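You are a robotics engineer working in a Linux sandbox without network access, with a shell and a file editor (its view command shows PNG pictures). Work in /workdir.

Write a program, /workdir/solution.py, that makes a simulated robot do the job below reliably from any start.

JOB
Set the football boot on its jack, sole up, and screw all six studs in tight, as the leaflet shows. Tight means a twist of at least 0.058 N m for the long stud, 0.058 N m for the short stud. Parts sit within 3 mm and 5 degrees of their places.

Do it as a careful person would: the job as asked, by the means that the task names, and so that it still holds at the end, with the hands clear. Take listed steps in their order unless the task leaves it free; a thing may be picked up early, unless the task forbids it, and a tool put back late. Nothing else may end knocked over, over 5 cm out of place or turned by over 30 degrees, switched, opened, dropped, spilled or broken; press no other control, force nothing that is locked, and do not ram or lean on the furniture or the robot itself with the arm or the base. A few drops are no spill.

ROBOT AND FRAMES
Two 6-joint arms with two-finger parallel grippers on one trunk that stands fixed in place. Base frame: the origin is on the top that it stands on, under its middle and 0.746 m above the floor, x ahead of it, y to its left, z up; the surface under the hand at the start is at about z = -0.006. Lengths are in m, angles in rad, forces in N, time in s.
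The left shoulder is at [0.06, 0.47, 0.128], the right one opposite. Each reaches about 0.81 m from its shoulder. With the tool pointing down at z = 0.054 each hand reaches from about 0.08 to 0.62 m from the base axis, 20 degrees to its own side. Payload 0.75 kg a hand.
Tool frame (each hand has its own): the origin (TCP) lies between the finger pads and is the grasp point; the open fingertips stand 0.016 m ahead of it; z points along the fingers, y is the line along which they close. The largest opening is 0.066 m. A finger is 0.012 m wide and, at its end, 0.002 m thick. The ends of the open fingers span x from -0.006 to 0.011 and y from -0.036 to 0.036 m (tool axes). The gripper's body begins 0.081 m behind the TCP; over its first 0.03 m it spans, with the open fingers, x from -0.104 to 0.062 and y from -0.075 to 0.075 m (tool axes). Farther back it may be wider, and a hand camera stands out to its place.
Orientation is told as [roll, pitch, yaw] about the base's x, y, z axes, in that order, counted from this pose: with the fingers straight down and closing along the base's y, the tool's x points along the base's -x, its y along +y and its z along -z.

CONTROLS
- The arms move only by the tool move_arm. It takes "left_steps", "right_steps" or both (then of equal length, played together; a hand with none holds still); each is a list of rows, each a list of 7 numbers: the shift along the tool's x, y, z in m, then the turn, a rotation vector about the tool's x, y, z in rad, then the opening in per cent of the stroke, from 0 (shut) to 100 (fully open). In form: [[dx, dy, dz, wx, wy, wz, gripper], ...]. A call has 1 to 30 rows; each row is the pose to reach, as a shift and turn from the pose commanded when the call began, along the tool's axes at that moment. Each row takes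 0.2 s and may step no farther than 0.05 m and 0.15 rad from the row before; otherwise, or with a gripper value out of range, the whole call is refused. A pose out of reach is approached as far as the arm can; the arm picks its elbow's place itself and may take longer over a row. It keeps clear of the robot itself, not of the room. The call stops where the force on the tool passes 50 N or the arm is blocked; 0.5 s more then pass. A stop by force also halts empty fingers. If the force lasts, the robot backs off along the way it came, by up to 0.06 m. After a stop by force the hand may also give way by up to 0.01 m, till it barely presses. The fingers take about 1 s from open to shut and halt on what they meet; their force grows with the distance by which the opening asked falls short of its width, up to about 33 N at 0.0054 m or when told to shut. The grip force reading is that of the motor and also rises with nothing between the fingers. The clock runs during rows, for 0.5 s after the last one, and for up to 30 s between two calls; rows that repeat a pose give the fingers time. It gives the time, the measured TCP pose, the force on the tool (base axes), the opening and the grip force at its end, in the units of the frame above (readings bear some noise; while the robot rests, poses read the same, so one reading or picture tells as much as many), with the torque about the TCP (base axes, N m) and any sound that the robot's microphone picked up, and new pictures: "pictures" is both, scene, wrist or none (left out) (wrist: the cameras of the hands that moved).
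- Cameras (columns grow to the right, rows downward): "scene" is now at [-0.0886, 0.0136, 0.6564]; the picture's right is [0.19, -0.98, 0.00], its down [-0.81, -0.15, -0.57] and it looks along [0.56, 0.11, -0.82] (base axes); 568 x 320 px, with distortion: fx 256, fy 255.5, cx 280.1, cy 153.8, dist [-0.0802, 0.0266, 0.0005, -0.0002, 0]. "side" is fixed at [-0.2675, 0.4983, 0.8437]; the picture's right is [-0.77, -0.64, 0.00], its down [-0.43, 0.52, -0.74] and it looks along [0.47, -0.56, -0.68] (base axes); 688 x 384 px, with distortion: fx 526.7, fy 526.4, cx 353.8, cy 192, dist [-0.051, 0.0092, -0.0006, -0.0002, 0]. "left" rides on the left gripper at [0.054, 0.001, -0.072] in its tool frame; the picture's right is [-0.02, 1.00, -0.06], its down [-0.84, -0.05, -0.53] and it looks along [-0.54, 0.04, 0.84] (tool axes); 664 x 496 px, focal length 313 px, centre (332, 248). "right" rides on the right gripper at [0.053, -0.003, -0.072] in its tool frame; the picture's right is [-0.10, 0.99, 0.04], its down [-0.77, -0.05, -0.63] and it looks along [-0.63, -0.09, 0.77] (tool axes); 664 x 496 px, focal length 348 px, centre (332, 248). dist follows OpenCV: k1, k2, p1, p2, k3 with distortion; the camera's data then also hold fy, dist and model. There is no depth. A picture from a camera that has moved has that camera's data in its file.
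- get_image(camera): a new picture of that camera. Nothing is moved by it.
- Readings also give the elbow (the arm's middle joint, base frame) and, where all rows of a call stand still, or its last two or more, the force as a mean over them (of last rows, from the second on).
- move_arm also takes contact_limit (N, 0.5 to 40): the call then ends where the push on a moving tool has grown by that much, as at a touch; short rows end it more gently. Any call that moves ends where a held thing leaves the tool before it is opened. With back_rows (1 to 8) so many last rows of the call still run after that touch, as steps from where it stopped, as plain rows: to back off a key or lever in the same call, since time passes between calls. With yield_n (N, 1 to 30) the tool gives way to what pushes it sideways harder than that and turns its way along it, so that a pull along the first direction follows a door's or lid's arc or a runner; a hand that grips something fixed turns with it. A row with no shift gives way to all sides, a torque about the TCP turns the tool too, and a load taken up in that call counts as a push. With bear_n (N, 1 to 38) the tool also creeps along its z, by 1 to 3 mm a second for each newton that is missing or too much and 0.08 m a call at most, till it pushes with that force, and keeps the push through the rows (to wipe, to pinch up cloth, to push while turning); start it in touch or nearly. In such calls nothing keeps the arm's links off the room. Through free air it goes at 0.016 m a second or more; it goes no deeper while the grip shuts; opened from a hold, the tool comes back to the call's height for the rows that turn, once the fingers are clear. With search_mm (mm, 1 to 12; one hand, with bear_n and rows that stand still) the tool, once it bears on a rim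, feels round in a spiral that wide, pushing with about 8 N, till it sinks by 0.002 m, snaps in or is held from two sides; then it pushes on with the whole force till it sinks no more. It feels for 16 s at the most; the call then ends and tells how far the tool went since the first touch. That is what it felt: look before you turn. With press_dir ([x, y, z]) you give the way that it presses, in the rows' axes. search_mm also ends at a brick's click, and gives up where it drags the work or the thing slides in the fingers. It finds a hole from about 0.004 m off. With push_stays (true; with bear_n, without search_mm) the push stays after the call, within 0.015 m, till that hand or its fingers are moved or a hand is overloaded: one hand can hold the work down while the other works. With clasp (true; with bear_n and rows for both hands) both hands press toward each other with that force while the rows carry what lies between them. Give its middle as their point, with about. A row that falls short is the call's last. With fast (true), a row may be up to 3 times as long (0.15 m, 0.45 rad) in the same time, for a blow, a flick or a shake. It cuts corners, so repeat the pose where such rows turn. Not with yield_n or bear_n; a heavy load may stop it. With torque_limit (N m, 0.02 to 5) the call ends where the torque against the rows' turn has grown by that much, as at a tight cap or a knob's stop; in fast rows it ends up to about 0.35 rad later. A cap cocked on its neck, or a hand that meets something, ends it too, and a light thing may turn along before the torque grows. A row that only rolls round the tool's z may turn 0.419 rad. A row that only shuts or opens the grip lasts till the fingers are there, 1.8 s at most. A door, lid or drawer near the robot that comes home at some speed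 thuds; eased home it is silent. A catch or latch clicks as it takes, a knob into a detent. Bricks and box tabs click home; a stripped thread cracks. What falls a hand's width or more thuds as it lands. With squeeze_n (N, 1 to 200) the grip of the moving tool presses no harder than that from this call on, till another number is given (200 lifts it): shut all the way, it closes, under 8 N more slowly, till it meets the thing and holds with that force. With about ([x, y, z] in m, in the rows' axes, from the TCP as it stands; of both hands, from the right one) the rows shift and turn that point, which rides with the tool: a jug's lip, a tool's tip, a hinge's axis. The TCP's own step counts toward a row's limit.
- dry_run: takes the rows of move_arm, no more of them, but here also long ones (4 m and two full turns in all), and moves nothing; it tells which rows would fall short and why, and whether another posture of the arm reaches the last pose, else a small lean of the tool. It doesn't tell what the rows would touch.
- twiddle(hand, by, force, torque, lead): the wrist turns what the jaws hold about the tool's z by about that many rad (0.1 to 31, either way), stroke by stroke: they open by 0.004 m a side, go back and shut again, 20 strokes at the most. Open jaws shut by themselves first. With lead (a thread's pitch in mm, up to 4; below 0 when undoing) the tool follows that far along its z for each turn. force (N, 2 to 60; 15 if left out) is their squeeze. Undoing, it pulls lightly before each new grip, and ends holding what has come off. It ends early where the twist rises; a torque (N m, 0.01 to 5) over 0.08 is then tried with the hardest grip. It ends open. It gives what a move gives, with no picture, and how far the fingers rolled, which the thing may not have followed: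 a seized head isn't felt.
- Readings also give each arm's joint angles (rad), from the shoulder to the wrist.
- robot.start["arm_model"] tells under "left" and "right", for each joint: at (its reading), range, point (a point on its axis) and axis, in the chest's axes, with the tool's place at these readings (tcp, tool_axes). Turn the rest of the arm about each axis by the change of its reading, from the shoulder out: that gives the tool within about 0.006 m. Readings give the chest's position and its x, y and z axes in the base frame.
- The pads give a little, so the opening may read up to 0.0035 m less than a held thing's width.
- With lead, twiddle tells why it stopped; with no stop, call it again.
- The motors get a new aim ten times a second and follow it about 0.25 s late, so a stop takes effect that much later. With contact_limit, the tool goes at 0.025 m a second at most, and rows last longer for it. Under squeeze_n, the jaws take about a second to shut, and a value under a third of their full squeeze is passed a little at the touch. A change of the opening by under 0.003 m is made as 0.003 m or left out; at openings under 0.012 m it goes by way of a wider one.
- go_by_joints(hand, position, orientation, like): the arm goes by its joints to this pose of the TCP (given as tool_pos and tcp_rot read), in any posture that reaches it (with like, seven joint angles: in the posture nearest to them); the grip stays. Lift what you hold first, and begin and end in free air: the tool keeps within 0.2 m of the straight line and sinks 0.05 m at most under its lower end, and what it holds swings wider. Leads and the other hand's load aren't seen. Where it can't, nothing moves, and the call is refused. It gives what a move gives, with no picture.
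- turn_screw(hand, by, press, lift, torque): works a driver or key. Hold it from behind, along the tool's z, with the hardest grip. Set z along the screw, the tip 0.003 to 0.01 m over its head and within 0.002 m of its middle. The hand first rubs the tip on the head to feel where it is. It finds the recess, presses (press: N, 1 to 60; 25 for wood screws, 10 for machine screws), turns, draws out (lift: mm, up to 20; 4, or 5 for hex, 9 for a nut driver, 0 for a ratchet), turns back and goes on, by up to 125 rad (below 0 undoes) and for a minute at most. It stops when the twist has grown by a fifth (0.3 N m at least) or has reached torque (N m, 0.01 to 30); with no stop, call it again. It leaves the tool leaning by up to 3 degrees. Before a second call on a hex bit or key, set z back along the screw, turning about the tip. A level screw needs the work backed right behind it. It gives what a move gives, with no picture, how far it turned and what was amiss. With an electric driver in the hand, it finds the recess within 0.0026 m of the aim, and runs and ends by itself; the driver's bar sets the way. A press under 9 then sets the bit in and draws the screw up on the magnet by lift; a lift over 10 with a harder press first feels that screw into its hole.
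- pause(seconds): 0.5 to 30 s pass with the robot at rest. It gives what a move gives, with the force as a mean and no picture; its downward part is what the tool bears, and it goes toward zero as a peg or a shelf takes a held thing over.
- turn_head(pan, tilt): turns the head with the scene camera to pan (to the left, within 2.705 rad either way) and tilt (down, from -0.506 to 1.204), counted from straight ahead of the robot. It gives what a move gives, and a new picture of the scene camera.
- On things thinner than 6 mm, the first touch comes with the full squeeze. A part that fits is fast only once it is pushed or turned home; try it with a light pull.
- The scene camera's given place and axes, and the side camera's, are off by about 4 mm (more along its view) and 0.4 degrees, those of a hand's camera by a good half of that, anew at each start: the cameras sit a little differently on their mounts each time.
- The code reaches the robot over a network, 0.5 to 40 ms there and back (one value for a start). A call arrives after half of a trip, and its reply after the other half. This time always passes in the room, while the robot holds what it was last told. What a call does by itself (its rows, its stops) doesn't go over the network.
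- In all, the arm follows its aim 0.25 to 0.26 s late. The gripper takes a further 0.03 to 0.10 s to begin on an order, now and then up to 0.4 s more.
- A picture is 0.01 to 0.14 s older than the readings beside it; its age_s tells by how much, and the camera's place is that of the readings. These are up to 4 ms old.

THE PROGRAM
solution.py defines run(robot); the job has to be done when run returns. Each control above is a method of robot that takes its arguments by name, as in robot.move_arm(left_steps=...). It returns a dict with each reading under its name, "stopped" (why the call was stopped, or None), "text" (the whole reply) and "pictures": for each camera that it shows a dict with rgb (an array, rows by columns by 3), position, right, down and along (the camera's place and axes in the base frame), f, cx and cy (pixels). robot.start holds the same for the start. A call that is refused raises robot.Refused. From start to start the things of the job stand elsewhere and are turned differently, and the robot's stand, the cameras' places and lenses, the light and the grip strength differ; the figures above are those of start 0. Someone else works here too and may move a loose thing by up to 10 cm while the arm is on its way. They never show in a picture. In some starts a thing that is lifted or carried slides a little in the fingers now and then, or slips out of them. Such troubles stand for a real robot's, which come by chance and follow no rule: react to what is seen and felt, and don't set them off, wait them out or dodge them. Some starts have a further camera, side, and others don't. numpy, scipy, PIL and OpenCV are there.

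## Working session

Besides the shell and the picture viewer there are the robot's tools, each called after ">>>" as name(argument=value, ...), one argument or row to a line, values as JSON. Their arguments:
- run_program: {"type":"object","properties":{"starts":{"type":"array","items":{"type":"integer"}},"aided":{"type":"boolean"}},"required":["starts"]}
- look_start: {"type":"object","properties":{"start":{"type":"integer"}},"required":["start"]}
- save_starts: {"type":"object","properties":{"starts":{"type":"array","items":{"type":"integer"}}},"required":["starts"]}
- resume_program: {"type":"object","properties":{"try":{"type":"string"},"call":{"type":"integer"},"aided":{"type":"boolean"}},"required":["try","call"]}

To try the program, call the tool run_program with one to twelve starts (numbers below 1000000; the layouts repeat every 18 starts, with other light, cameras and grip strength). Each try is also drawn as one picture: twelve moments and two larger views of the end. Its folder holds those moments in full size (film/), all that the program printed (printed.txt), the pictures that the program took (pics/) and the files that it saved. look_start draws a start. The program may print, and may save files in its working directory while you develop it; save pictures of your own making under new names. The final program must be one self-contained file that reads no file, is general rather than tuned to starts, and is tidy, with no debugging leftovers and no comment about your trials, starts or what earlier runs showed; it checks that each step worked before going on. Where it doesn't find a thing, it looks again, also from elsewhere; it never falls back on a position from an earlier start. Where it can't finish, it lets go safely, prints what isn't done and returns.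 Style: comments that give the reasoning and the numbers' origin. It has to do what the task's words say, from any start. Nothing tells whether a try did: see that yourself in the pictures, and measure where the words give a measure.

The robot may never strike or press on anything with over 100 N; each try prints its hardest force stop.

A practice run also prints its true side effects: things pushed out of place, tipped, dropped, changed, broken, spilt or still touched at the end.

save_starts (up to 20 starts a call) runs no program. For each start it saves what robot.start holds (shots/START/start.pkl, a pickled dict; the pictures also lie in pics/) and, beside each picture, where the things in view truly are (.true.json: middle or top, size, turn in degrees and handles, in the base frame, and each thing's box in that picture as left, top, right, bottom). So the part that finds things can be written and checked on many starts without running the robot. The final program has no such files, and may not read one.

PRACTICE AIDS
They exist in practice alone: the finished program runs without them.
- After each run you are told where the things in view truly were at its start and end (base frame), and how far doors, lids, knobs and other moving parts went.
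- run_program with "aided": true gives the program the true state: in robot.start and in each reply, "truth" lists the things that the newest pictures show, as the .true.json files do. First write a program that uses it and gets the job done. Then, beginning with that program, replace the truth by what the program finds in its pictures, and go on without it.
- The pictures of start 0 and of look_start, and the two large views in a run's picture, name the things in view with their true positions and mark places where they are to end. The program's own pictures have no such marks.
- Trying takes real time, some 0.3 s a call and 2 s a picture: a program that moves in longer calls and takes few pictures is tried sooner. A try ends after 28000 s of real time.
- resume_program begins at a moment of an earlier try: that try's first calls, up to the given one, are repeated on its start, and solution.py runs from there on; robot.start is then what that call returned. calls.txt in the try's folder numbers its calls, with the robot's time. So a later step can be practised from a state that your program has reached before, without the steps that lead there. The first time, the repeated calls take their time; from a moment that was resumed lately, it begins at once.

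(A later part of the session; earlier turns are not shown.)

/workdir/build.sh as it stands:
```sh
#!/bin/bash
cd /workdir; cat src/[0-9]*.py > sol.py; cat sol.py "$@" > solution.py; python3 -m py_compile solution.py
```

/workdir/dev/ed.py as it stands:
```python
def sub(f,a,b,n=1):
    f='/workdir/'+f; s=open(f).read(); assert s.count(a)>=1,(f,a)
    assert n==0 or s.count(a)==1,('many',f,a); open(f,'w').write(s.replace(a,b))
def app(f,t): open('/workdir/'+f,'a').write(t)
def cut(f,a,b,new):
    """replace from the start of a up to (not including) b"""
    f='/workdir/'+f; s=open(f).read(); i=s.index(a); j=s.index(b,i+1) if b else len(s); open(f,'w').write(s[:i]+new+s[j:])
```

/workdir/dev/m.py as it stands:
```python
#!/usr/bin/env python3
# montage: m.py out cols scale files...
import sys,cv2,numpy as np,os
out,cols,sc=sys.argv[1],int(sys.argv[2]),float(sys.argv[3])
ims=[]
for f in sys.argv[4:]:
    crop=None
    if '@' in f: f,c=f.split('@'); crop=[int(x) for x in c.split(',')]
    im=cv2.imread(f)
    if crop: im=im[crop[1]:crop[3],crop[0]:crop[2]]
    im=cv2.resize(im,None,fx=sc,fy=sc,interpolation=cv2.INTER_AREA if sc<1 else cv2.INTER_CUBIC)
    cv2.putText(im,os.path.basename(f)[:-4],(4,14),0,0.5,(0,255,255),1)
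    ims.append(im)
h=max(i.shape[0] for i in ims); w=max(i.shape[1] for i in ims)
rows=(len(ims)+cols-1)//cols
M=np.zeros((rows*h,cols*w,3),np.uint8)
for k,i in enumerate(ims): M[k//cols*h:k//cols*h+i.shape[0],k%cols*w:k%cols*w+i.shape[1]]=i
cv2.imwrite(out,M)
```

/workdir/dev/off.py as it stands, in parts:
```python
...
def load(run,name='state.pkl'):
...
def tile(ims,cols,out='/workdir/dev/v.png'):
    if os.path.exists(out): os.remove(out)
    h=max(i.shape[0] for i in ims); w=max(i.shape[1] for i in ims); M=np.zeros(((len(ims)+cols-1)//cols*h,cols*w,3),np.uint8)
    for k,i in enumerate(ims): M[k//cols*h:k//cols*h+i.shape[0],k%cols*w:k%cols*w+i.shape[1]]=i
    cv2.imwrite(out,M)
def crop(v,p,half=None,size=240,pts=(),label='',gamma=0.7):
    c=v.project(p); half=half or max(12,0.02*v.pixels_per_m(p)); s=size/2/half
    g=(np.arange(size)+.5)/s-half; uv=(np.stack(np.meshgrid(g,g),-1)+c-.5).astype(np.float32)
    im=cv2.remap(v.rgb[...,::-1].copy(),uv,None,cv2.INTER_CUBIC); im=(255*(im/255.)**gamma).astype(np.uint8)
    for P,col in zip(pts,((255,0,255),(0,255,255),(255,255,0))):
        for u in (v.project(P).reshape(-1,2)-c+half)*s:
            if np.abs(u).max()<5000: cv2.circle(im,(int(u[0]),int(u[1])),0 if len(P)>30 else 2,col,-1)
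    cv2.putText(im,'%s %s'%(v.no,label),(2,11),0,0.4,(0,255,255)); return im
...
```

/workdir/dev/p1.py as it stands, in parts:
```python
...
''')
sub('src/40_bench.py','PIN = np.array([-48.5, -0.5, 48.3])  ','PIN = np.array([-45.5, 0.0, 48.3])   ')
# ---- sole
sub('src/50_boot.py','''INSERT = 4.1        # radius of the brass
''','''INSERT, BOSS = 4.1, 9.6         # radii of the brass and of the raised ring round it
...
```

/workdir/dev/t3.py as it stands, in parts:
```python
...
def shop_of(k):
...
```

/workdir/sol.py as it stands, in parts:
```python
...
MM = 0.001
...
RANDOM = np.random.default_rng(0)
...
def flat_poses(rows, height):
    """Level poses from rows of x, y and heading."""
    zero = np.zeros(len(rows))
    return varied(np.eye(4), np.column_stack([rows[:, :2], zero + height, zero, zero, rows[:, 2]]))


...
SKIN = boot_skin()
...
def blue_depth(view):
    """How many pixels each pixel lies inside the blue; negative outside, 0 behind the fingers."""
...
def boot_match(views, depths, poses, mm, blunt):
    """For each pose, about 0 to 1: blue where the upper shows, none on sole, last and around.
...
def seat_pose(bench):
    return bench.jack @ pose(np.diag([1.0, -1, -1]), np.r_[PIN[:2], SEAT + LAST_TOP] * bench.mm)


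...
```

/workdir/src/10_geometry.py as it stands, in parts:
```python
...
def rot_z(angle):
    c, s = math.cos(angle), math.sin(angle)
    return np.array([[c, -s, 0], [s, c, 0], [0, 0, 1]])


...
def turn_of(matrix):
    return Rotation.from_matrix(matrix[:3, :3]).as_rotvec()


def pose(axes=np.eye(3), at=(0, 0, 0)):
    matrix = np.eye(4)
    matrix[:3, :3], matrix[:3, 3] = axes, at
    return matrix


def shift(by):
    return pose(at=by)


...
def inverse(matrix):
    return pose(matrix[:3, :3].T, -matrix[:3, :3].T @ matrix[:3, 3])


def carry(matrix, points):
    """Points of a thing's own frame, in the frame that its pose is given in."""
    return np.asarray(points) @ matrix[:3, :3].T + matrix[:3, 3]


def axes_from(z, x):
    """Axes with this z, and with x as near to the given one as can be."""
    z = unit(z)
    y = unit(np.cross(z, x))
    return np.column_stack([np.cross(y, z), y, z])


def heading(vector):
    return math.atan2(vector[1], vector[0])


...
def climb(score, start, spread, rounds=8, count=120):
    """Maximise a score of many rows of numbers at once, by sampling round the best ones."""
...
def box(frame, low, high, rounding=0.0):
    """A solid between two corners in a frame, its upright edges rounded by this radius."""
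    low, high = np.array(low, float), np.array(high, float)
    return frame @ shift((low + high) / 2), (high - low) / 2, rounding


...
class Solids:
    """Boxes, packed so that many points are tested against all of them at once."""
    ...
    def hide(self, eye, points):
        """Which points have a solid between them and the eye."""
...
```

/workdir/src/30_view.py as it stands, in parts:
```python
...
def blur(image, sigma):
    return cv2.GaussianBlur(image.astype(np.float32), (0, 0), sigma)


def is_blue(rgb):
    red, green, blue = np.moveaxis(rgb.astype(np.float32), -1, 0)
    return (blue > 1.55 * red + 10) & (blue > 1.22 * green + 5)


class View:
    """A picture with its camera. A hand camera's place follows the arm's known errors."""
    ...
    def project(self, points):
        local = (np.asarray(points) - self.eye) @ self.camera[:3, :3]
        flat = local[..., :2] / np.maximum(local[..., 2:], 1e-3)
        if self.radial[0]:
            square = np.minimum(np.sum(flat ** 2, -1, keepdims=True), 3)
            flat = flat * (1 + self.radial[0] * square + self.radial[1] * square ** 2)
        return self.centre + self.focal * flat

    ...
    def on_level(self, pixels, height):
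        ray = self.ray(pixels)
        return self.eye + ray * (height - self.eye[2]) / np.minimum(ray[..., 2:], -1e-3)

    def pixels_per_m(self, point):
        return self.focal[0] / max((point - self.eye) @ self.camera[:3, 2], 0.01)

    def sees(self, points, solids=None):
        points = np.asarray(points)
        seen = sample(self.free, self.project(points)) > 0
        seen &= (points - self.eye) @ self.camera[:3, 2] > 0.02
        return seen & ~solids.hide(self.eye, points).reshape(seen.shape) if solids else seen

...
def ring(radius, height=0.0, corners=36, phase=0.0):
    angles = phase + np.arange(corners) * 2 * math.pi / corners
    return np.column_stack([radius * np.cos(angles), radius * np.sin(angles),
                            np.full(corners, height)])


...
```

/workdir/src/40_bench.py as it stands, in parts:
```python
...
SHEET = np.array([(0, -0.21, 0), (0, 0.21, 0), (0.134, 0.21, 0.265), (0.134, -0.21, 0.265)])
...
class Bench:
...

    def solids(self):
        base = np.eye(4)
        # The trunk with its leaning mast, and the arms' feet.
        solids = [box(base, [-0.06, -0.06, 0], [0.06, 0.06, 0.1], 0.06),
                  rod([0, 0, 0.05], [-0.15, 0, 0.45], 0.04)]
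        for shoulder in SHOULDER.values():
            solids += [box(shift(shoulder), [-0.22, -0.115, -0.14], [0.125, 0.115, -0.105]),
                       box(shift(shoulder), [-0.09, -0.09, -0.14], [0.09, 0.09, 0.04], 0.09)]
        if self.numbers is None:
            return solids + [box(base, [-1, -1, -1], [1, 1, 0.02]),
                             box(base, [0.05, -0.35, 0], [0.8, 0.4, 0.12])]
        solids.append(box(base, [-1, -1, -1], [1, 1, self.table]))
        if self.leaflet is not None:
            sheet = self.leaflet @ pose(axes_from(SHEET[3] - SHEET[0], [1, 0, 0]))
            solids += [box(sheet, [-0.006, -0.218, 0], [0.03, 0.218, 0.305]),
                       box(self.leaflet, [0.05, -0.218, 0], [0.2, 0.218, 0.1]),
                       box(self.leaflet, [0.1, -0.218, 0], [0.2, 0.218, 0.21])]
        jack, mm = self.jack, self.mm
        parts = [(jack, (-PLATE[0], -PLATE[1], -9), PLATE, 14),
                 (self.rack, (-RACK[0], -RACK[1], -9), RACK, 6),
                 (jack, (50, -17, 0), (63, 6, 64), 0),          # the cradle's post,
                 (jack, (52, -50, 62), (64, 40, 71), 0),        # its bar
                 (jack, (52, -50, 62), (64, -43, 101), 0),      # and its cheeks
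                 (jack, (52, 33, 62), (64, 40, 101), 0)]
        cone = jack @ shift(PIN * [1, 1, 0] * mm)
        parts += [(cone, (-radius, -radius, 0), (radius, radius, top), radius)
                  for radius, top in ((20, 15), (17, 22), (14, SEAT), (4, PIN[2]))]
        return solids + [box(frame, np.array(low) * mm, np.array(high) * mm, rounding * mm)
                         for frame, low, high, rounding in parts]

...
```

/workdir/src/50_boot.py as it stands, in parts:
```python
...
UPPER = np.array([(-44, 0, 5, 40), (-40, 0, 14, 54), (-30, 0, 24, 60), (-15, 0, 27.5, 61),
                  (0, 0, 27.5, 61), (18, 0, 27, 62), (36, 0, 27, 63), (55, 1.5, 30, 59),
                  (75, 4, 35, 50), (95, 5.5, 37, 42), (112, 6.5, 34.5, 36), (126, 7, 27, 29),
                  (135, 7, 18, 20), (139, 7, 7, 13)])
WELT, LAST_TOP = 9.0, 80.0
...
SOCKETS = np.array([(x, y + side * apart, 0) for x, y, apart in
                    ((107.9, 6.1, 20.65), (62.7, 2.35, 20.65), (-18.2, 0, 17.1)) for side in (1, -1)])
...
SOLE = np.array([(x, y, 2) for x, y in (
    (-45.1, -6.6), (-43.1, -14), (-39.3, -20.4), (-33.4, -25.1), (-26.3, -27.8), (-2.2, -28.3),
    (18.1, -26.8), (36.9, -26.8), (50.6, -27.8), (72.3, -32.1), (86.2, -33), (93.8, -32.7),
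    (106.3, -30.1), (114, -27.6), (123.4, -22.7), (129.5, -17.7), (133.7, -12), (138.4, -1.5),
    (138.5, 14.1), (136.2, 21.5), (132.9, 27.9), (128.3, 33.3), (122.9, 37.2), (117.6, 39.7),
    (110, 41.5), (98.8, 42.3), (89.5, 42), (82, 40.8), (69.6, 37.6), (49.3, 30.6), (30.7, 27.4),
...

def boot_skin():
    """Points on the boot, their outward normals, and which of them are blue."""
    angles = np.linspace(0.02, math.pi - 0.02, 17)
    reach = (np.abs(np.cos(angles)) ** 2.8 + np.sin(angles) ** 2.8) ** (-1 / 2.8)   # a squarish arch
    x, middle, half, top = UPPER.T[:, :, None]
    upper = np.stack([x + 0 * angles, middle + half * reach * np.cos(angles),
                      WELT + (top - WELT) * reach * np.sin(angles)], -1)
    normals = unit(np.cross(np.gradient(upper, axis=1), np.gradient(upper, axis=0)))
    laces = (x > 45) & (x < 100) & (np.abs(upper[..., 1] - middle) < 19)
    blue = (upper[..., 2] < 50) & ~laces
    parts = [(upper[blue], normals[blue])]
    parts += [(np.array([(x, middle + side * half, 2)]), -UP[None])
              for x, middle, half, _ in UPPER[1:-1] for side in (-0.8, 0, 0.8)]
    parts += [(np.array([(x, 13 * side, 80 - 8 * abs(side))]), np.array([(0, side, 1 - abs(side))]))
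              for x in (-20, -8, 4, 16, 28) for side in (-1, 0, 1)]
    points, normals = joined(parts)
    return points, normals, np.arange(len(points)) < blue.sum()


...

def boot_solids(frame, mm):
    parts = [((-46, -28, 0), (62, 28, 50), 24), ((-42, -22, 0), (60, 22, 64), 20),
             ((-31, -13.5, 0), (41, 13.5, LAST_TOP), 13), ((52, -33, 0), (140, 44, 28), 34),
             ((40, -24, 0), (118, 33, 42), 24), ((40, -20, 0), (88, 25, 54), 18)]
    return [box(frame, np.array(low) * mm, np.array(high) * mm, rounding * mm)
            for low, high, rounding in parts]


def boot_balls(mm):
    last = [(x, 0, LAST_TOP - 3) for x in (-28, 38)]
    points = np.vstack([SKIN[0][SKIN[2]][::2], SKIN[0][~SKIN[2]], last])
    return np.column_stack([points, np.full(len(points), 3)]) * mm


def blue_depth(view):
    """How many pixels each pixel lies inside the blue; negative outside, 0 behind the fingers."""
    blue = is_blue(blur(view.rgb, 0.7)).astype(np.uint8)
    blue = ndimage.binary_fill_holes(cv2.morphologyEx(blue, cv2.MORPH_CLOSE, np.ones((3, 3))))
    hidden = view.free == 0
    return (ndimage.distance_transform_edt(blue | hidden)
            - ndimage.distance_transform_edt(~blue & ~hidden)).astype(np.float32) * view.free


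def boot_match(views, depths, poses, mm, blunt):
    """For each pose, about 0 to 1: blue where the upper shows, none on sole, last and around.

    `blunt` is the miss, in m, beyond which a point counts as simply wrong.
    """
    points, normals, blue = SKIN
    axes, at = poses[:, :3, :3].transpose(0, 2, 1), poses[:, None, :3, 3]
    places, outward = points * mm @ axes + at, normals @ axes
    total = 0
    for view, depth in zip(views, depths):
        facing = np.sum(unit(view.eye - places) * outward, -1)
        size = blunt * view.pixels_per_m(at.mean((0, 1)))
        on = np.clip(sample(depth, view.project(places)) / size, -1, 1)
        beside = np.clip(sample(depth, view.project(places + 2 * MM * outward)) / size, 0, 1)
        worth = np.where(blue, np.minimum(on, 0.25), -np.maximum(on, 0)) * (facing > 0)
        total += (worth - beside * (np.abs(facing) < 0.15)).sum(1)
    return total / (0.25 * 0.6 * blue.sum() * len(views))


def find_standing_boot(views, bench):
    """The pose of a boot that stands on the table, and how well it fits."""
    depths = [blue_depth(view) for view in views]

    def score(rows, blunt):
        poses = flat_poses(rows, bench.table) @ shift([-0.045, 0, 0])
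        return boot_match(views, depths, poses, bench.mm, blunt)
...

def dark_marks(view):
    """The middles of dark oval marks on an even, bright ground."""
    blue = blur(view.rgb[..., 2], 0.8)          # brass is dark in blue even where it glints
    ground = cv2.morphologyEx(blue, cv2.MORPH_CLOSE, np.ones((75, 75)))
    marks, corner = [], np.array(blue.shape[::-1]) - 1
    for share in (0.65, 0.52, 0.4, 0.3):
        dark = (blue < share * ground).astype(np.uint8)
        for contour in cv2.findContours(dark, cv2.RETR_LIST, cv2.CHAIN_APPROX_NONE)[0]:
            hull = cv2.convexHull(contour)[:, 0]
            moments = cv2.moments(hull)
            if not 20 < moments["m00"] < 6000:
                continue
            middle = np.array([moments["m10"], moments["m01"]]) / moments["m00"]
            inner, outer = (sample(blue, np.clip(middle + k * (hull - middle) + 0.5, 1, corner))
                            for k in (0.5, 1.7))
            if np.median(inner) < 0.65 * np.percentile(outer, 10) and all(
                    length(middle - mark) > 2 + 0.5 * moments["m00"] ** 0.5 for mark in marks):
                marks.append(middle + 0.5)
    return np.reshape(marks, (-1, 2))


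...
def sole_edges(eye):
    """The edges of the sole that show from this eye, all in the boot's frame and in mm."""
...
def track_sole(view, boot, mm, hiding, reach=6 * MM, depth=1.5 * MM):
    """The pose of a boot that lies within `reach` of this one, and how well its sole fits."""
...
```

```bash
cd /workdir/dev; cat > t4.py <<'E'
from off import *
ims=[]
for run in ('008_start0','008_start3'):
    w,V,S=load(run); b=w.bench
    for v in V[15:17]:
        t=[t for t in v.truth if 'boot' in t['name']][0]
        true=pose(rot_z(math.radians(t['yaw'])),t['centre'])@shift(-np.array([47.3,5.5,40])*b.mm); true[2,3]=b.table
        d=blue_depth(v)
        print(run,v.no,boot_match([v],[d],true[None],b.mm,.005),boot_match([v],[d],true[None],b.mm,.02))
        im=v.rgb[...,::-1].copy(); im2=im.copy(); im2[d>0]=(255,255,255)
        for p,bl in zip(v.project(carry(true,SKIN[0]*b.mm)),SKIN[2]): cv2.circle(im2,(int(p[0]),int(p[1])),1,(0,0,255) if bl else (0,255,0),-1)
        ims+=[im,im2]
tile([cv2.resize(i,None,fx=.7,fy=.7) for i in ims],4)
E
python3 t4.py
```

```text
008_start0 15 [-0.44] [0.22]
008_start0 16 [-1.63] [-0.44]
008_start3 15 [-0.13] [0.18]
008_start3 16 [-1.05] [-0.]
```

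View /workdir/dev/v.png

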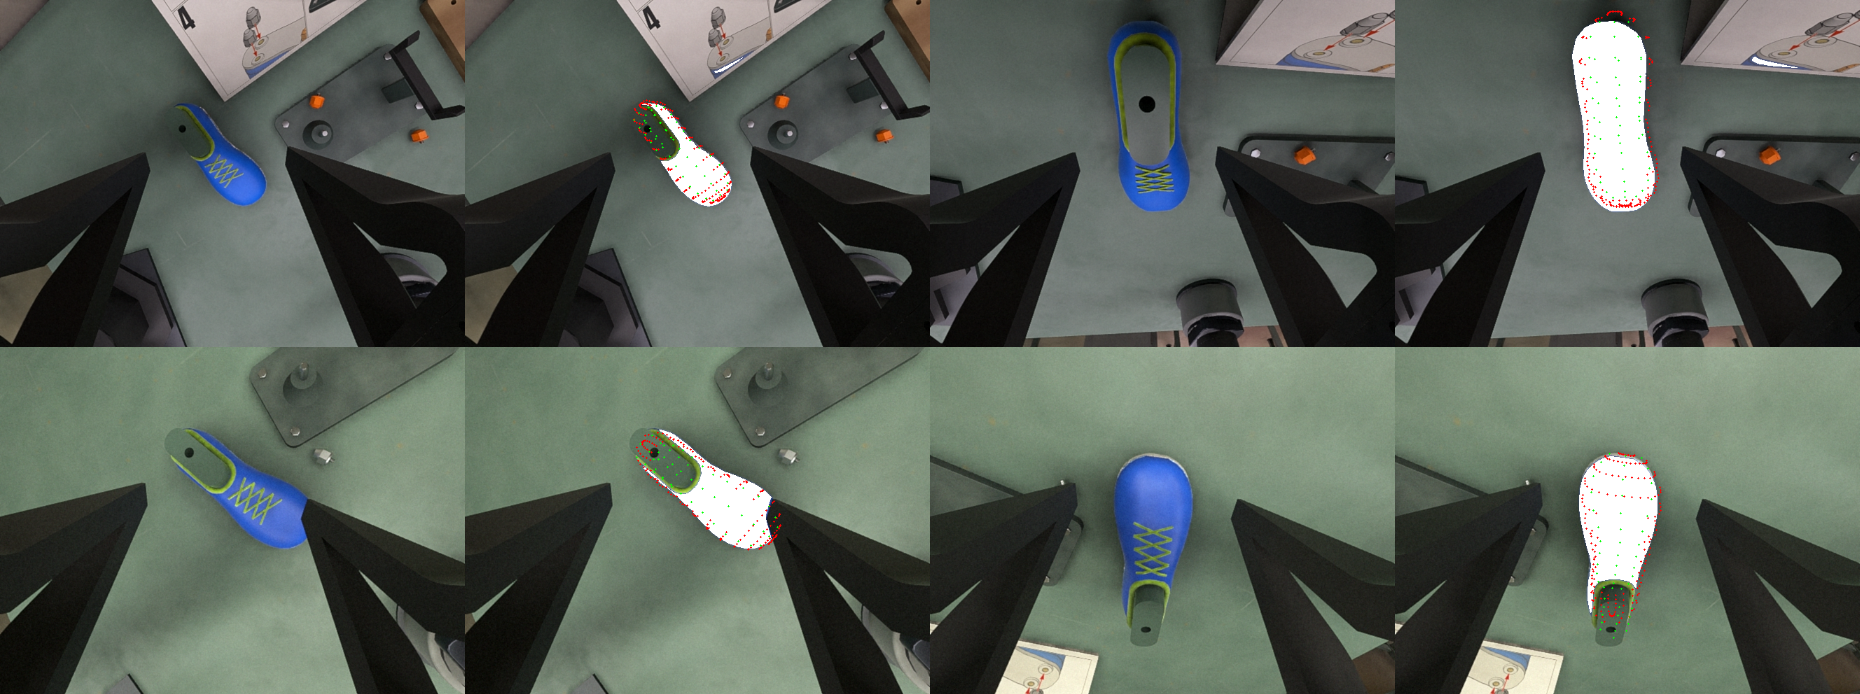

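```bash
cd /workdir/dev; cat > /tmp/e.py <<'E'
import sys; sys.path.insert(0,'/workdir/dev')
from ed import *
cut('src/50_boot.py','def boot_skin():','def boot_solids','''def stadium(back, front, radius, heights):
    return np.vstack([ring(radius, z, 12) + [x, 0, 0] for z in heights
                      for x in (back + radius, front - radius)])


def boot_pieces():
    """The boot as convex pieces of 48 points each: those of sole, upper, and collar with last."""
    angles = np.linspace(0, math.pi, 24)
    reach = (np.abs(np.cos(angles)) ** 2.8 + np.sin(angles) ** 2.8) ** (-1 / 2.8)   # a squarish arch
    x, middle, half, top = UPPER.T[:, :, None]
    layers = []
    for height in (2 + 0 * top, top):
        cuts = np.stack([x + 0 * angles, middle + half * reach * np.cos(angles),
                         WELT + (height - WELT) * reach * np.sin(angles)], -1)
        layers.append(np.hstack([cuts[:-1], cuts[1:]]))
    return *layers, np.array([stadium(-35, 44, 17, (59, 63)), stadium(-30, 40, 13, (62, LAST_TOP))])


PIECES = boot_pieces()


''')
cut('src/50_boot.py','def boot_balls','def dark_marks','''def boot_balls(mm):
    points = np.vstack([SOLE[::2], PIECES[1][::2, 27::4].reshape(-1, 3), PIECES[2][1, 24::2]])
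    return np.column_stack([points, np.full(len(points), 3)]) * mm


def blue_patch(view):
    """The largest blue patch of a picture, with the gaps that the laces leave closed."""
    blue = is_blue(blur(view.rgb, 0.7)).astype(np.uint8) * view.free
    labels, _ = ndimage.label(cv2.dilate(blue, np.ones((7, 7))))
    blue *= labels == 1 + np.argmax(np.bincount(labels.ravel(), blue.ravel(), 2)[1:])
    size = 3 + 2 * int(blue.sum() ** 0.5 / 40)
    return cv2.morphologyEx(blue, cv2.MORPH_CLOSE, np.ones((size, size)))


def blue_overlap(view, patch, boot, mm):
    """0 to 1: how well the blue of a boot at this pose would cover the patch."""
    eye = carry(inverse(boot), view.eye)[2] / mm
    order = (0, 1, 2) if eye > 62 else (0, 2, 1) if eye > WELT else (2, 1, 0)    # far to near
    drawn = np.zeros_like(patch)
    for layer in order:
        pixels = np.clip(view.project(carry(boot, PIECES[layer] * mm)) - 0.5, -3000, 3000)
        for piece in (8 * pixels).astype(np.int32):
            cv2.fillConvexPoly(drawn, cv2.convexHull(piece), int(layer == 1), shift=3)
    drawn &= view.free
    return cv2.countNonZero(drawn & patch) / (1 + cv2.countNonZero(drawn | patch))


def find_standing_boot(views, bench):
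    """The pose of a boot that stands on the table, and how well it fits."""
    patches = [blue_patch(view) for view in views]
    middle = shift(-np.array([65, 0, 0]) * bench.mm)        # that of the blue

    def score(rows):
        return np.array([np.mean([blue_overlap(view, patch, boot, bench.mm)
                                  for view, patch in zip(views, patches)])
                         for boot in flat_poses(rows, bench.table) @ middle])

    pixel = np.nan_to_num(ndimage.center_of_mass(patches[0] + 1e-9))[::-1]
    x, y, _ = views[0].on_level(pixel, bench.table + 0.03)
    starts = [(x, y, way) for way in np.radians(np.arange(0, 360, 60))]
    best, _ = max((climb(score, start, [0.012, 0.012, 0.3], 5, 25) for start in starts),
                  key=lambda result: result[1])
    best, fit = climb(score, best, [0.005, 0.005, 0.1], 10, 30)
    return flat_poses(best[None], bench.table)[0] @ middle, fit


''')
E
python3 /tmp/e.py; ../build.sh; cat > t4.py <<'E'
from off import *
import time
ims=[]
for run in ('008_start0','008_start3'):
    w,V,S=load(run); b=w.bench
    for vs in ([V[2]],[V[15]],[V[16]],V[15:17]):
        v=vs[-1]
        t=[t for t in v.truth if 'boot' in t['name']][0]; t0=time.time()
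        bt,fit=find_standing_boot(vs,b)
        print(run,v.no,'%.2f'%fit,(carry(bt,np.array([47.3,5.5,40])*b.mm)-t['centre'])*1e3,math.degrees(heading(bt[:3,0]))-t['yaw'],time.time()-t0)
        if len(vs)>1: continue
        im2=v.rgb[...,::-1].copy(); 
        ims+=[crop(v,carry(bt,[.04,0,.04]),v.pixels_per_m(carry(bt,[.04,0,.04]))*.12,500,[carry(bt,PIECES[1].reshape(-1,3)*b.mm),carry(bt,PIECES[2].reshape(-1,3)*b.mm)])]
tile(ims,3)
E
python3 t4.py
```

```text
008_start0 2 0.79 [ 4.58 -2.   -1.61] -1.6119204811831196 0.26224398612976074
008_start0 15 0.92 [-4.68  1.48 -1.61] -0.5974134608006239 0.2529916763305664
008_start0 16 0.76 [-3.99  2.88 -1.61] 0.524588349973385 0.268538236618042
008_start0 16 0.83 [-4.51  2.55 -1.61] 0.5627065895650958 0.5116708278656006
008_start3 2 0.82 [8.18 9.5  0.3 ] -0.941163970431802 0.2560863494873047
008_start3 15 0.92 [ 1.33 -1.77  0.3 ] -0.7246237636472017 0.25706028938293457
008_start3 16 0.96 [ 3.51 -2.65  0.3 ] -0.4865441503467025 0.25627946853637695
008_start3 16 0.92 [ 1.89 -2.27  0.3 ] -0.6024043303942221 0.5207252502441406
```

View /workdir/dev/v.png

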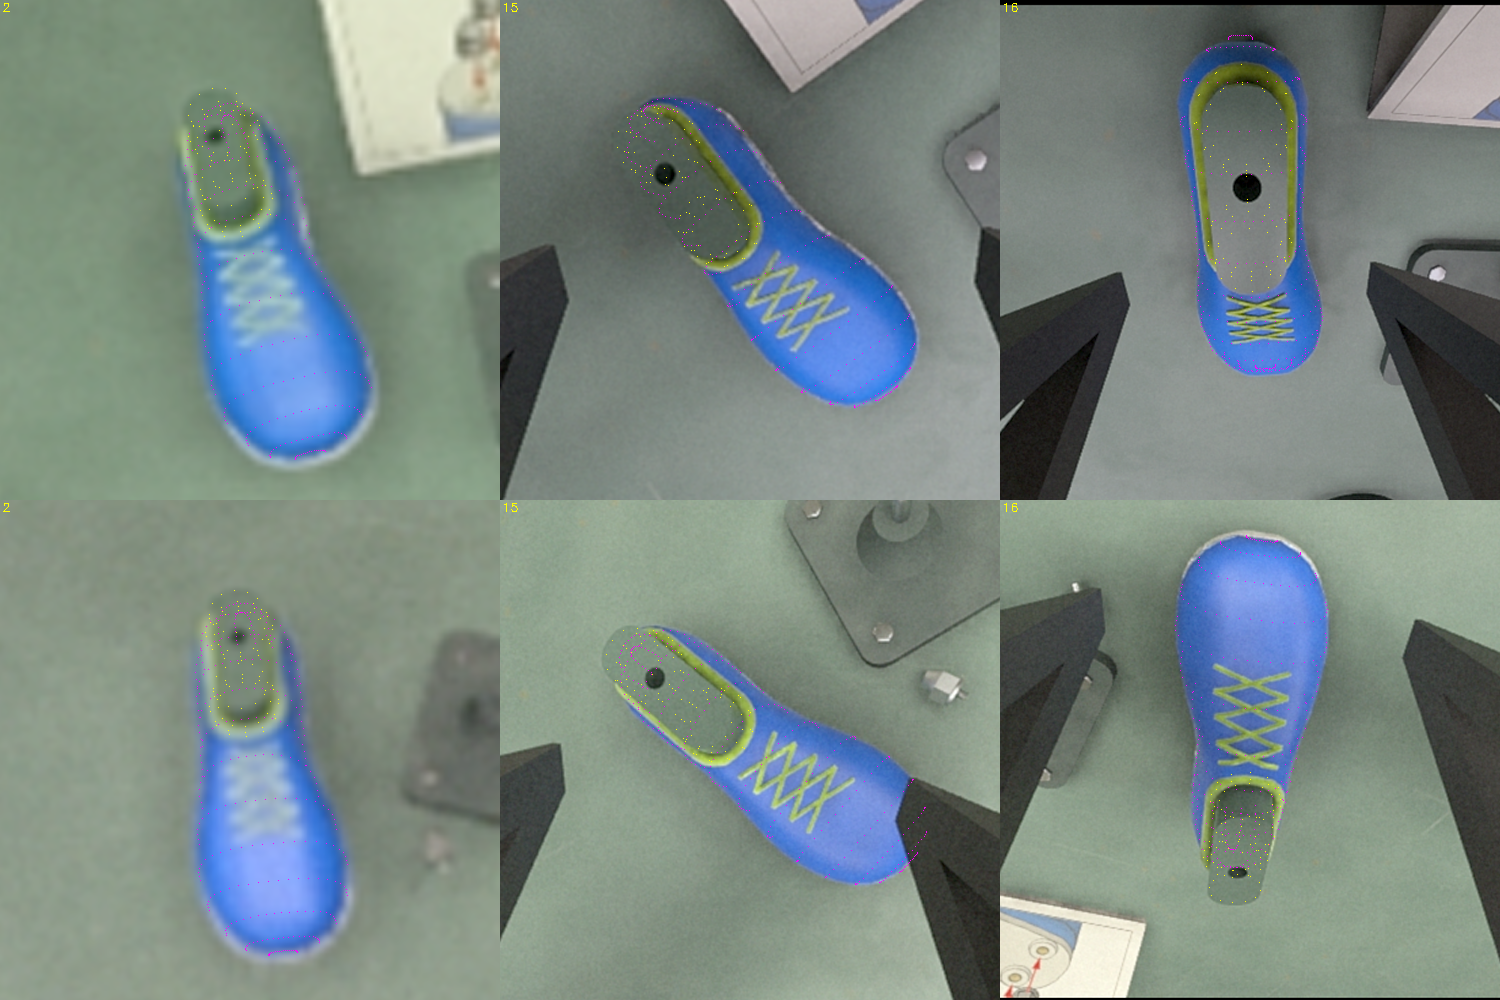

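```bash
cd /workdir/dev; python3 - <<'E'
from ed import *
sub('src/50_boot.py','stadium(-35, 44, 17, (59, 63))','stadium(-36, 46, 19, (60, 63))')
E
../build.sh; python3 t4.py; cat > t5.py <<'E'
from t3 import *
for k in range(18):
    w=shop_of(k); v=View(w.robot.start['pictures']['scene']); bt,fit=find_standing_boot([v],w.bench); o=inverse(w.boot)@bt
    print(k,'%.2f'%fit,o[:3,3]*1e3,'%.1f'%math.degrees(turn_of(o)[2]))
E
python3 t5.py; cat ../runs/019_start0/log.txt | cut -c1-200 | head -50; ls ../runs/019_start0 ../runs/013_start0 ../runs/012_start0 | tr '\n' ' '
```

```text
008_start0 2 0.81 [ 4.14 -1.   -1.61] -0.20450853651271927 0.26037073135375977
008_start0 15 0.94 [-4.17  2.05 -1.61] 0.17806863563973252 0.25097060203552246
008_start0 16 0.83 [-4.15  2.77 -1.61] 0.5986149299737349 0.26546335220336914
008_start0 16 0.88 [-4.08  2.6  -1.61] 0.6703166464215826 0.5157859325408936
008_start3 2 0.84 [9.15 9.71 0.3 ] -0.9326171011526583 0.25972509384155273
008_start3 15 0.96 [ 1.57 -1.5   0.3 ] -0.8202739938481898 0.2568485736846924
008_start3 16 0.97 [ 3.77 -2.63  0.3 ] -0.4657608525429566 0.2582693099975586
008_start3 16 0.94 [ 2.52 -1.81  0.3 ] -0.42085511912682705 0.5152699947357178
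0 0.83 [-2.05  3.56 -0.8 ] -1.0
1 0.84 [3.44 2.47 0.05] 0.1
2 0.12 [ 163.28 -813.58   -1.09] 7.7
3 0.83 [-10.5   -5.72  -0.3 ] -0.8
4 0.95 [ 7.81  3.86 -1.15] -0.2
5 0.90 [10.47 -1.25 -0.15] 0.3
6 0.90 [-0.46  4.32 -0.95] -0.1
7 0.84 [ 8.42  3.14 -0.95] 0.7
8 0.96 [ 2.06 -0.56 -1.52] 0.2
9 0.94 [ 1.69  3.09 -1.44] 0.4
10 0.94 [ 4.27  3.39 -1.01] 0.1
11 0.72 [ -1.39 -12.53  -0.3 ] 2.1
12 0.81 [-5.89  4.23 -0.66] -0.6
13 0.78 [-0.87 -0.7  -0.66] -0.7
14 0.96 [-4.63  1.64 -0.8 ] -0.7
15 0.80 [ 0.6   0.63 -0.23] -0.3
16 0.79 [-0.77  1.47 -1.3 ] 0.7
17 0.94 [-1.03 -6.4  -1.01] 0.5
 162    0 restored left [-0.4   0.22  0.35 -0.23 -1.39 -0.47]
 162    0 restored right [-0.35  0.86 -1.07 -0.13 -0.03 -0.39]
 163    1 sock 0 [[-0.04, 0.48, 0.0], [-0.12, 0.59, 0.0]]
 163    1 inhand 0.3370200051275014 [-2.97  0.04 -0.48] [ -6.03 -11.31 -18.35]
 163    1 inhand 0.3583420634631361 [-0.03  0.02  0.24] [-24.09  25.48 -15.93]
 169    7 ('above', (6, 0)) [5.26 0.06 2.84] [-19.56   6.85] w15.4 g33 F[-0.7 10.  -2.6] T[ 0.01  0.3  -0.12] 
 170    8 0 [5.09 0.28 2.14] [-15.45   2.17] w15.4 g33 F[-2.2  8.8 -1. ] T[-0.13 -0.14  0.03] 
 171    9 -4 [5.02 0.28 1.75] [-17.45  -0.95] w15.4 g34 F[-4.2 -4.6  5.4] T[ 0.09 -0.11  0.17] 
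 172   10 inhand 0.3292005176459113 [0.19 0.59 0.71] [-25.97  19.81   7.82]
 172   10 sock 1 [[4.94, 2.77, 0.0], [1.98, 2.89, -0.0]]
 173   11 ('short', [0.261, -0.079, 0.116], 151.0, 1)
 174   12 ('wiggle', 3, 0.025) [4.72 0.16 0.59] [-10.99  -7.56] w15.4 g33 F[-3.2  2.7  8.6] T[-0.21 -0.36  0.02] 
 175   13 ('wiggle', 3, -0.025) [4.78 0.25 0.69] [-15.78  -5.79] w15.4 g33 F[-7.3 -0.6  4.1] T[-0.1   0.32 -0.22] 
 177   14 ('wiggle', 4, 0.025) [4.7  0.07 0.7 ] [-16.16  -2.85] w15.4 g33 F[-2.1 -0.6  1.3] T[0.16 0.05 0.13] 
 178   15 ('wiggle', 4, -0.025) [4.77 0.18 0.57] [-14.54  -3.96] w15.4 g33 F[-7.4 -9.2 10.9] T[-0.09  0.05 -0.07] 
 180   17 up [ 5.99 -0.11  4.65] [-5.48  7.34] w15.4 g34 F[-1.1  2.1 -9. ] T[-0.05 -0.05  0.01] 
 181   18 inhand 0.34276255943572104 [0.12 0.7  0.55] [-31.13  20.4   10.3 ]
 181   18 sock 3 [[2.12, -0.44, 0.0], [-0.86, 0.54, 0.0]]
 181   18 ([0.266, -0.015, 0.068], -74.0, 1)
 187   24 ('above', (0, 4)) [-1.11  0.84  5.08] [-2.56  2.76] w15.8 g34 F[-16.4 -24.7  15.3] T[-1.14  0.13 -0.5 ] 
 188   25 0 [-1.11  0.89  5.05] [-2.62 -0.99] w15.8 g33 F[-18.9 -30.9  20.5] T[-1.33  0.09 -0.49] 
 189   27 -4 [-1.06  1.    4.87] [-7.8  -8.88] w15.8 g33 F[-18.3 -20.8  26.7] T[-1.31  0.26 -0.66] 
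 190   27 inhand 0.3345252350465308 [-0.38  0.55  0.39] [-29.44  21.24 -22.09]
 190   27 sock 4 [[-0.29, 2.54, 0.0], [-3.55, 2.91, 0.0]]
 191   28 ('short', [0.262, -0.076, 0.12], 149.0, 2)
 192   29 ('wiggle', 3, 0.025) [-1.22  1.    4.77] [ -3.58 -16.68] w15.8 g33 F[-16.5 -18.9  27.8] T[-1.4  -0.11 -0.58] 
 193   30 ('wiggle', 3, -0.025) [-1.18  1.04  4.72] [ -6.8  -16.13] w15.9 g33 F[-21.4 -30.7  24.2] T[-0.2   0.62 -0.19] 
 195   32 ('wiggle', 4, 0.025) [-1.06  1.06  4.86] [ -8.36 -14.88] w15.8 g33 F[-18.  -28.9  20.9] T[-0.12  0.13 -0.15] 
 196   33 ('wiggle', 4, -0.025) [-1.06  1.07  4.76] [ -8.33 -14.83] w15.9 g34 F[-21.8 -26.   30.4] T[-1.85  0.14 -1.22] 
 198   35 up [-0.95  1.39  5.73] [ 6.79 -4.01] w15.8 g33 F[-18.5 -37.5  10.9] T[-0.06  0.08 -0.04] 
 199   36 inhand 0.35813748961742 [0.02 0.63 0.57] [-29.44  20.95 -11.18]
 199   36 sock 6 [[0.53, 0.37, 0.0], [-2.82, 1.08, 0.0]]
 199   36 ([0.266, -0.013, 0.068], -74.0, 2)
 205   42 ('above', (-3, 0)) [-1.34 -1.26  5.79] [  8.13 -21.91] w15.9 g33 F[-13.5 -25.1  27.8] T[-1.35 -0.15 -0.59] 
 206   44 0 [-1.73 -1.92  4.49] [  1.4  -19.88] w15.9 g33 F[-15.4 -30.5  32. ] T[-1.19  0.1  -0.51] 
 207   46    ! move_arm ['stops so far: 1, the hardest at 55 N', 'stopped in row 6 (right hand): the force on the tool passed its limit at 55 N (the readings are from after the stop); the commanded po
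 207   46 -4 [-1.89 -2.45  4.1 ] [ -0.69 -19.62] w15.8 g33 F[ 0.6 -3.4 -1.7] T[ 0.1  -0.05  0.04] stopped in row 6 (right hand): the force on the tool passed its limit at 55 N (the readings are from a
 208   46 inhand 0.35158811708462406 [0.17 0.59 0.62] [-30.16  22.52 -21.21]
 208   46 sock 7 [[-0.78, -0.36, 0.0], [-4.42, 0.21, 0.0]]
 209   47 ('short', [0.261, -0.076, 0.119], 147.0, 2)
 210   48    ! move_arm ['stops so far: 1, the hardest at 55 N']
 210   48 ('wiggle', 3, 0.025) [-4.44 -4.08  1.51] [ 19.15 -19.7 ] w15.6 g33 F[ 0.4 -0.2  2.1] T[ 0.28 -0.12  0.03] 
 211   49    ! move_arm ['stops so far: 1, the hardest at 55 N']
 211   49 ('wiggle', 3, -0.025) [-0.04 -2.59  5.92] [-10.82 -14.69] w15.6 g33 F[-0.8 -3.5 -1.5] T[-0.26  0.11 -0.07] 
 212   50    ! move_arm ['stops so far: 1, the hardest at 55 N']
 213   51    ! move_arm ['stops so far: 1, the hardest at 55 N']
 213   51 ('wiggle', 4, 0.025) [-4.93 -4.07  3.69] [  5.89 -10.75] w15.4 g33 F[ 1.1  3.5 -2.8] T[ 0.18 -0.02  0.23] 
 214   52    ! move_arm ['stops so far: 1, the hardest at 55 N']
 214   52 ('wiggle', 4, -0.025) [-1.71 -3.31  3.26] [  1.97 -17.68] w15.4 g33 F[-2.6 -0.6  5.6] T[-0.26  0.18 -0.11] 
 215   53    ! move_arm ['stops so far: 1, the hardest at 55 N']
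../runs/012_start0: calls.txt cp160.pkl cp162.pkl film film.png log.txt pics printed.txt solution.py state.pkl v000.png v001.png v002.png v003.png v004.png v005.png v006.png v007.png v008.png v009.png v010.png  ../runs/013_start0: calls.txt cp187.pkl film film.png log.txt pics printed.txt solution.py state.pkl v000.png v001.png v002.png v003.png v004.png v005.png v006.png v007.png v008.png v009.png  ../runs/019_start0: calls.txt film film.png log.txt pics printed.txt solution.py state.pkl v000.png v001.png v002.png v003.png v004.png v005.png v006.png v007.png v008.png v009.png v010.png v011.png v012.png v013.png v014.png v015.png v016.png v017.png v018.png 
```

```bash
cd /workdir/dev; python3 m.py v.png 2 1.3 ../shots/2/pics/000_scene.png ../shots/11/pics/000_scene.png
```

```text
(no output)
```

View /workdir/dev/v.png

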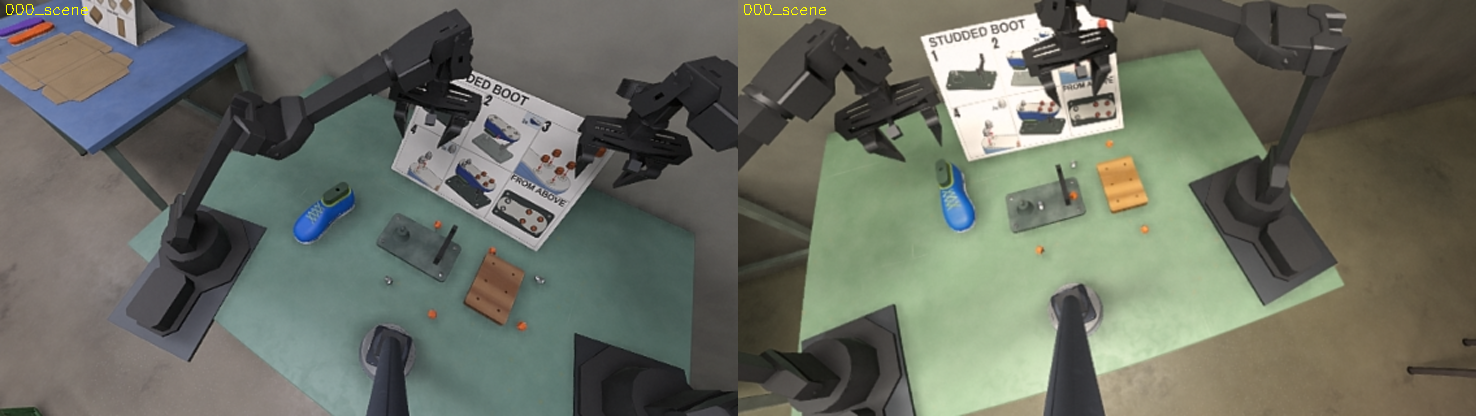

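```bash
cd /workdir/dev; python3 - <<'E'
from ed import *
cut('src/50_boot.py','def blue_patch','def blue_overlap','''def blue_patch(view, bench):
    """The largest blue patch on the table, with the gaps that the laces leave closed."""
    blue = is_blue(blur(view.rgb, 0.7)).astype(np.uint8) * view.free
    rows, columns = np.nonzero(blue)
    places = view.on_level(np.column_stack([columns, rows]), bench.table + 0.02)
    blue[rows, columns] = np.all(np.abs(places[:, :2] - [0.3, 0]) < [0.35, 0.5], 1)
    if bench.leaflet is not None:       # it has pictures of the boot
        blue[rows, columns] &= ~Solids(bench.sheet()).hide(view.eye, places)
    labels, _ = ndimage.label(cv2.dilate(blue, np.ones((7, 7))))
    blue *= labels == 1 + np.argmax(np.bincount(labels.ravel(), blue.ravel(), 2)[1:])
    size = 3 + 2 * int(blue.sum() ** 0.5 / 40)
    return cv2.morphologyEx(blue, cv2.MORPH_CLOSE, np.ones((size, size)))


''')
sub('src/50_boot.py','blue_patch(view) for','blue_patch(view, bench) for')
cut('src/40_bench.py','            sheet = self.leaflet @','        jack, mm = self.jack','''            solids += self.sheet()
''')
sub('src/40_bench.py','''    def solids(self):
        base''','''    def sheet(self):
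        """The leaflet and its stand, as solids."""
        sheet = self.leaflet @ pose(axes_from(SHEET[3] - SHEET[0], [1, 0, 0]))
        return [box(sheet, [-0.006, -0.218, 0], [0.03, 0.218, 0.305]),
                box(self.leaflet, [0.05, -0.218, 0], [0.2, 0.218, 0.1]),
                box(self.leaflet, [0.1, -0.218, 0], [0.2, 0.218, 0.21])]

    def solids(self):
        base''')
E
../build.sh; python3 t5.py | cut -c1-8 | tr '\n' ' '; cat > t6.py <<'E'
from off import *
import time
ims=[]
for run,nos in (('012_start0',range(0,11)),('013_start0',range(10)),('019_start0',(0,1,3,4,6))):
    w,V,S=load(run); b=w.bench
    for k in nos:
        v=V[k]
        if not v.arm: continue
        seat=w.boot if w.boot is not None else seat_pose(b)
        if not v.sees(carry(seat,SOCKETS*b.mm)).any(): continue
        t0=time.time(); bt,fit=track_sole(v,seat,b.mm,Solids(b.solids())); dt=time.time()-t0
        r=[track_sole(v,shift(RANDOM.uniform(-3,3,3)*[1,1,.3]*MM)@seat,b.mm,Solids(b.solids())) for _ in range(4)]
        px=np.array([v.project(carry(x[0],SOCKETS[0]*b.mm))/v.pixels_per_m(carry(x[0],SOCKETS[0]*b.mm)) for x in r]); px2=np.array([v.project(carry(x[0],SOCKETS[0]*b.mm)) for x in r])
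        o=inverse(seat)@bt; print(run,k,'%.2f'%fit,o[:3,3]*1e3,'%.1f'%math.degrees(turn_of(o)[2]),'%.1fs'%dt,np.array([x[1] for x in r]),px.std(0)*1e3,px2.std(0))
        P=carry(bt,sole_edges(carry(inverse(bt),v.eye)/b.mm)[0]*b.mm); im=v.rgb[...,::-1].copy()
        for p in v.project(P):
            if np.abs(p).max()<3000: cv2.circle(im,(int(p[0]),int(p[1])),0,(255,0,255),-1)
        cv2.putText(im,'%s %d'%(run[:3],k),(2,20),0,.7,(0,255,255)); ims.append(im[:400])
tile(ims[::max(1,len(ims)//9)][:9],3)
E
python3 t6.py
```

```text
0 0.83 [ 1 0.84 [ 2 0.92 [ 3 0.83 [ 4 0.95 [ 5 0.90 [ 6 0.90 [ 7 0.84 [ 8 0.96 [ 9 0.94 [ 10 0.94  11 0.72  12 0.81  13 0.78  14 0.96  15 0.80  16 0.79  17 0.94  012_start0 0 0.73 [ 0.38  0.29 -0.02] -0.0 0.1s [0.72 0.72 0.73 0.73] [0.06 0.04] [0.02 0.06]
012_start0 1 0.70 [ 0.03  0.11 -0.18] -0.0 0.1s [0.7 0.7 0.7 0.7] [0.01 0.01] [0.03 0.01]
012_start0 8 0.68 [-0.49  0.27 -0.14] -0.0 0.1s [0.65 0.66 0.68 0.68] [0.01 0.  ] [0.01 0.02]
012_start0 9 0.64 [-0.4   0.21 -0.42] -0.0 0.1s [0.64 0.63 0.64 0.62] [0.02 0.01] [0.   0.01]
012_start0 10 0.55 [-1.51  2.61 -0.36] -0.4 0.1s [0.55 0.55 0.55 0.55] [0.02 0.  ] [0.02 0.01]
013_start0 0 0.64 [ 0.    3.07 -0.3 ] -0.0 0.1s [0.63 0.63 0.64 0.63] [0.03 0.02] [0.03 0.01]
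013_start0 1 0.67 [-0.39  3.12 -0.09] -0.1 0.1s [0.67 0.66 0.67 0.65] [0.04 0.01] [0.02 0.06]
013_start0 2 0.55 [-1.07  5.89  0.21] -0.6 0.1s [0.54 0.55 0.54 0.54] [0.03 0.01] [0.07 0.03]
013_start0 3 0.65 [-0.09  4.04 -1.  ] -2.1 0.1s [0.66 0.64 0.65 0.65] [0.04 0.02] [0.02 0.05]
013_start0 4 0.49 [-0.84  6.82 -0.03] -2.2 0.1s [0.49 0.49 0.49 0.49] [0.05 0.02] [0.07 0.04]
013_start0 5 0.61 [ 0.07  2.22 -0.16] -1.4 0.1s [0.61 0.62 0.62 0.6 ] [0.01 0.01] [0.02 0.05]
013_start0 6 0.50 [-1.09  4.42 -0.11] -1.6 0.1s [0.5  0.5  0.49 0.5 ] [0.01 0.01] [0.02 0.01]
013_start0 7 0.64 [ 0.16  2.46 -0.19] -1.5 0.1s [0.62 0.63 0.64 0.63] [0.01 0.01] [0.02 0.01]
013_start0 8 0.57 [ 1.11  1.91 -1.16] -0.8 0.1s [0.57 0.57 0.56 0.58] [0.04 0.03] [0.02 0.04]
013_start0 9 0.54 [-1.15  4.39 -0.2 ] -1.6 0.1s [0.54 0.54 0.53 0.54] [0.05 0.04] [0.03 0.01]
019_start0 0 0.16 [ 6.11  6.78 -2.55] -1.1 0.1s [0.16 0.15 0.13 0.17] [5.11 4.54] [19.51 11.07]
019_start0 1 0.64 [ 3.75 12.95 -1.75] -3.6 0.1s [0.65 0.46 0.35 0.65] [0.62 0.32] [0.56 1.76]
019_start0 3 0.64 [ 4.43 11.95 -4.12] -3.4 0.1s [0.62 0.65 0.62 0.64] [0.07 0.02] [0.03 0.11]
019_start0 4 0.48 [ 3.02 11.57 -1.67] -4.2 0.1s [0.31 0.6  0.43 0.49] [1.67 0.34] [0.59 2.04]
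019_start0 6 0.43 [ 2.93 10.59 -1.59] -3.9 0.1s [0.59 0.41 0.46 0.43] [1.15 0.22] [0.66 1.57]
```

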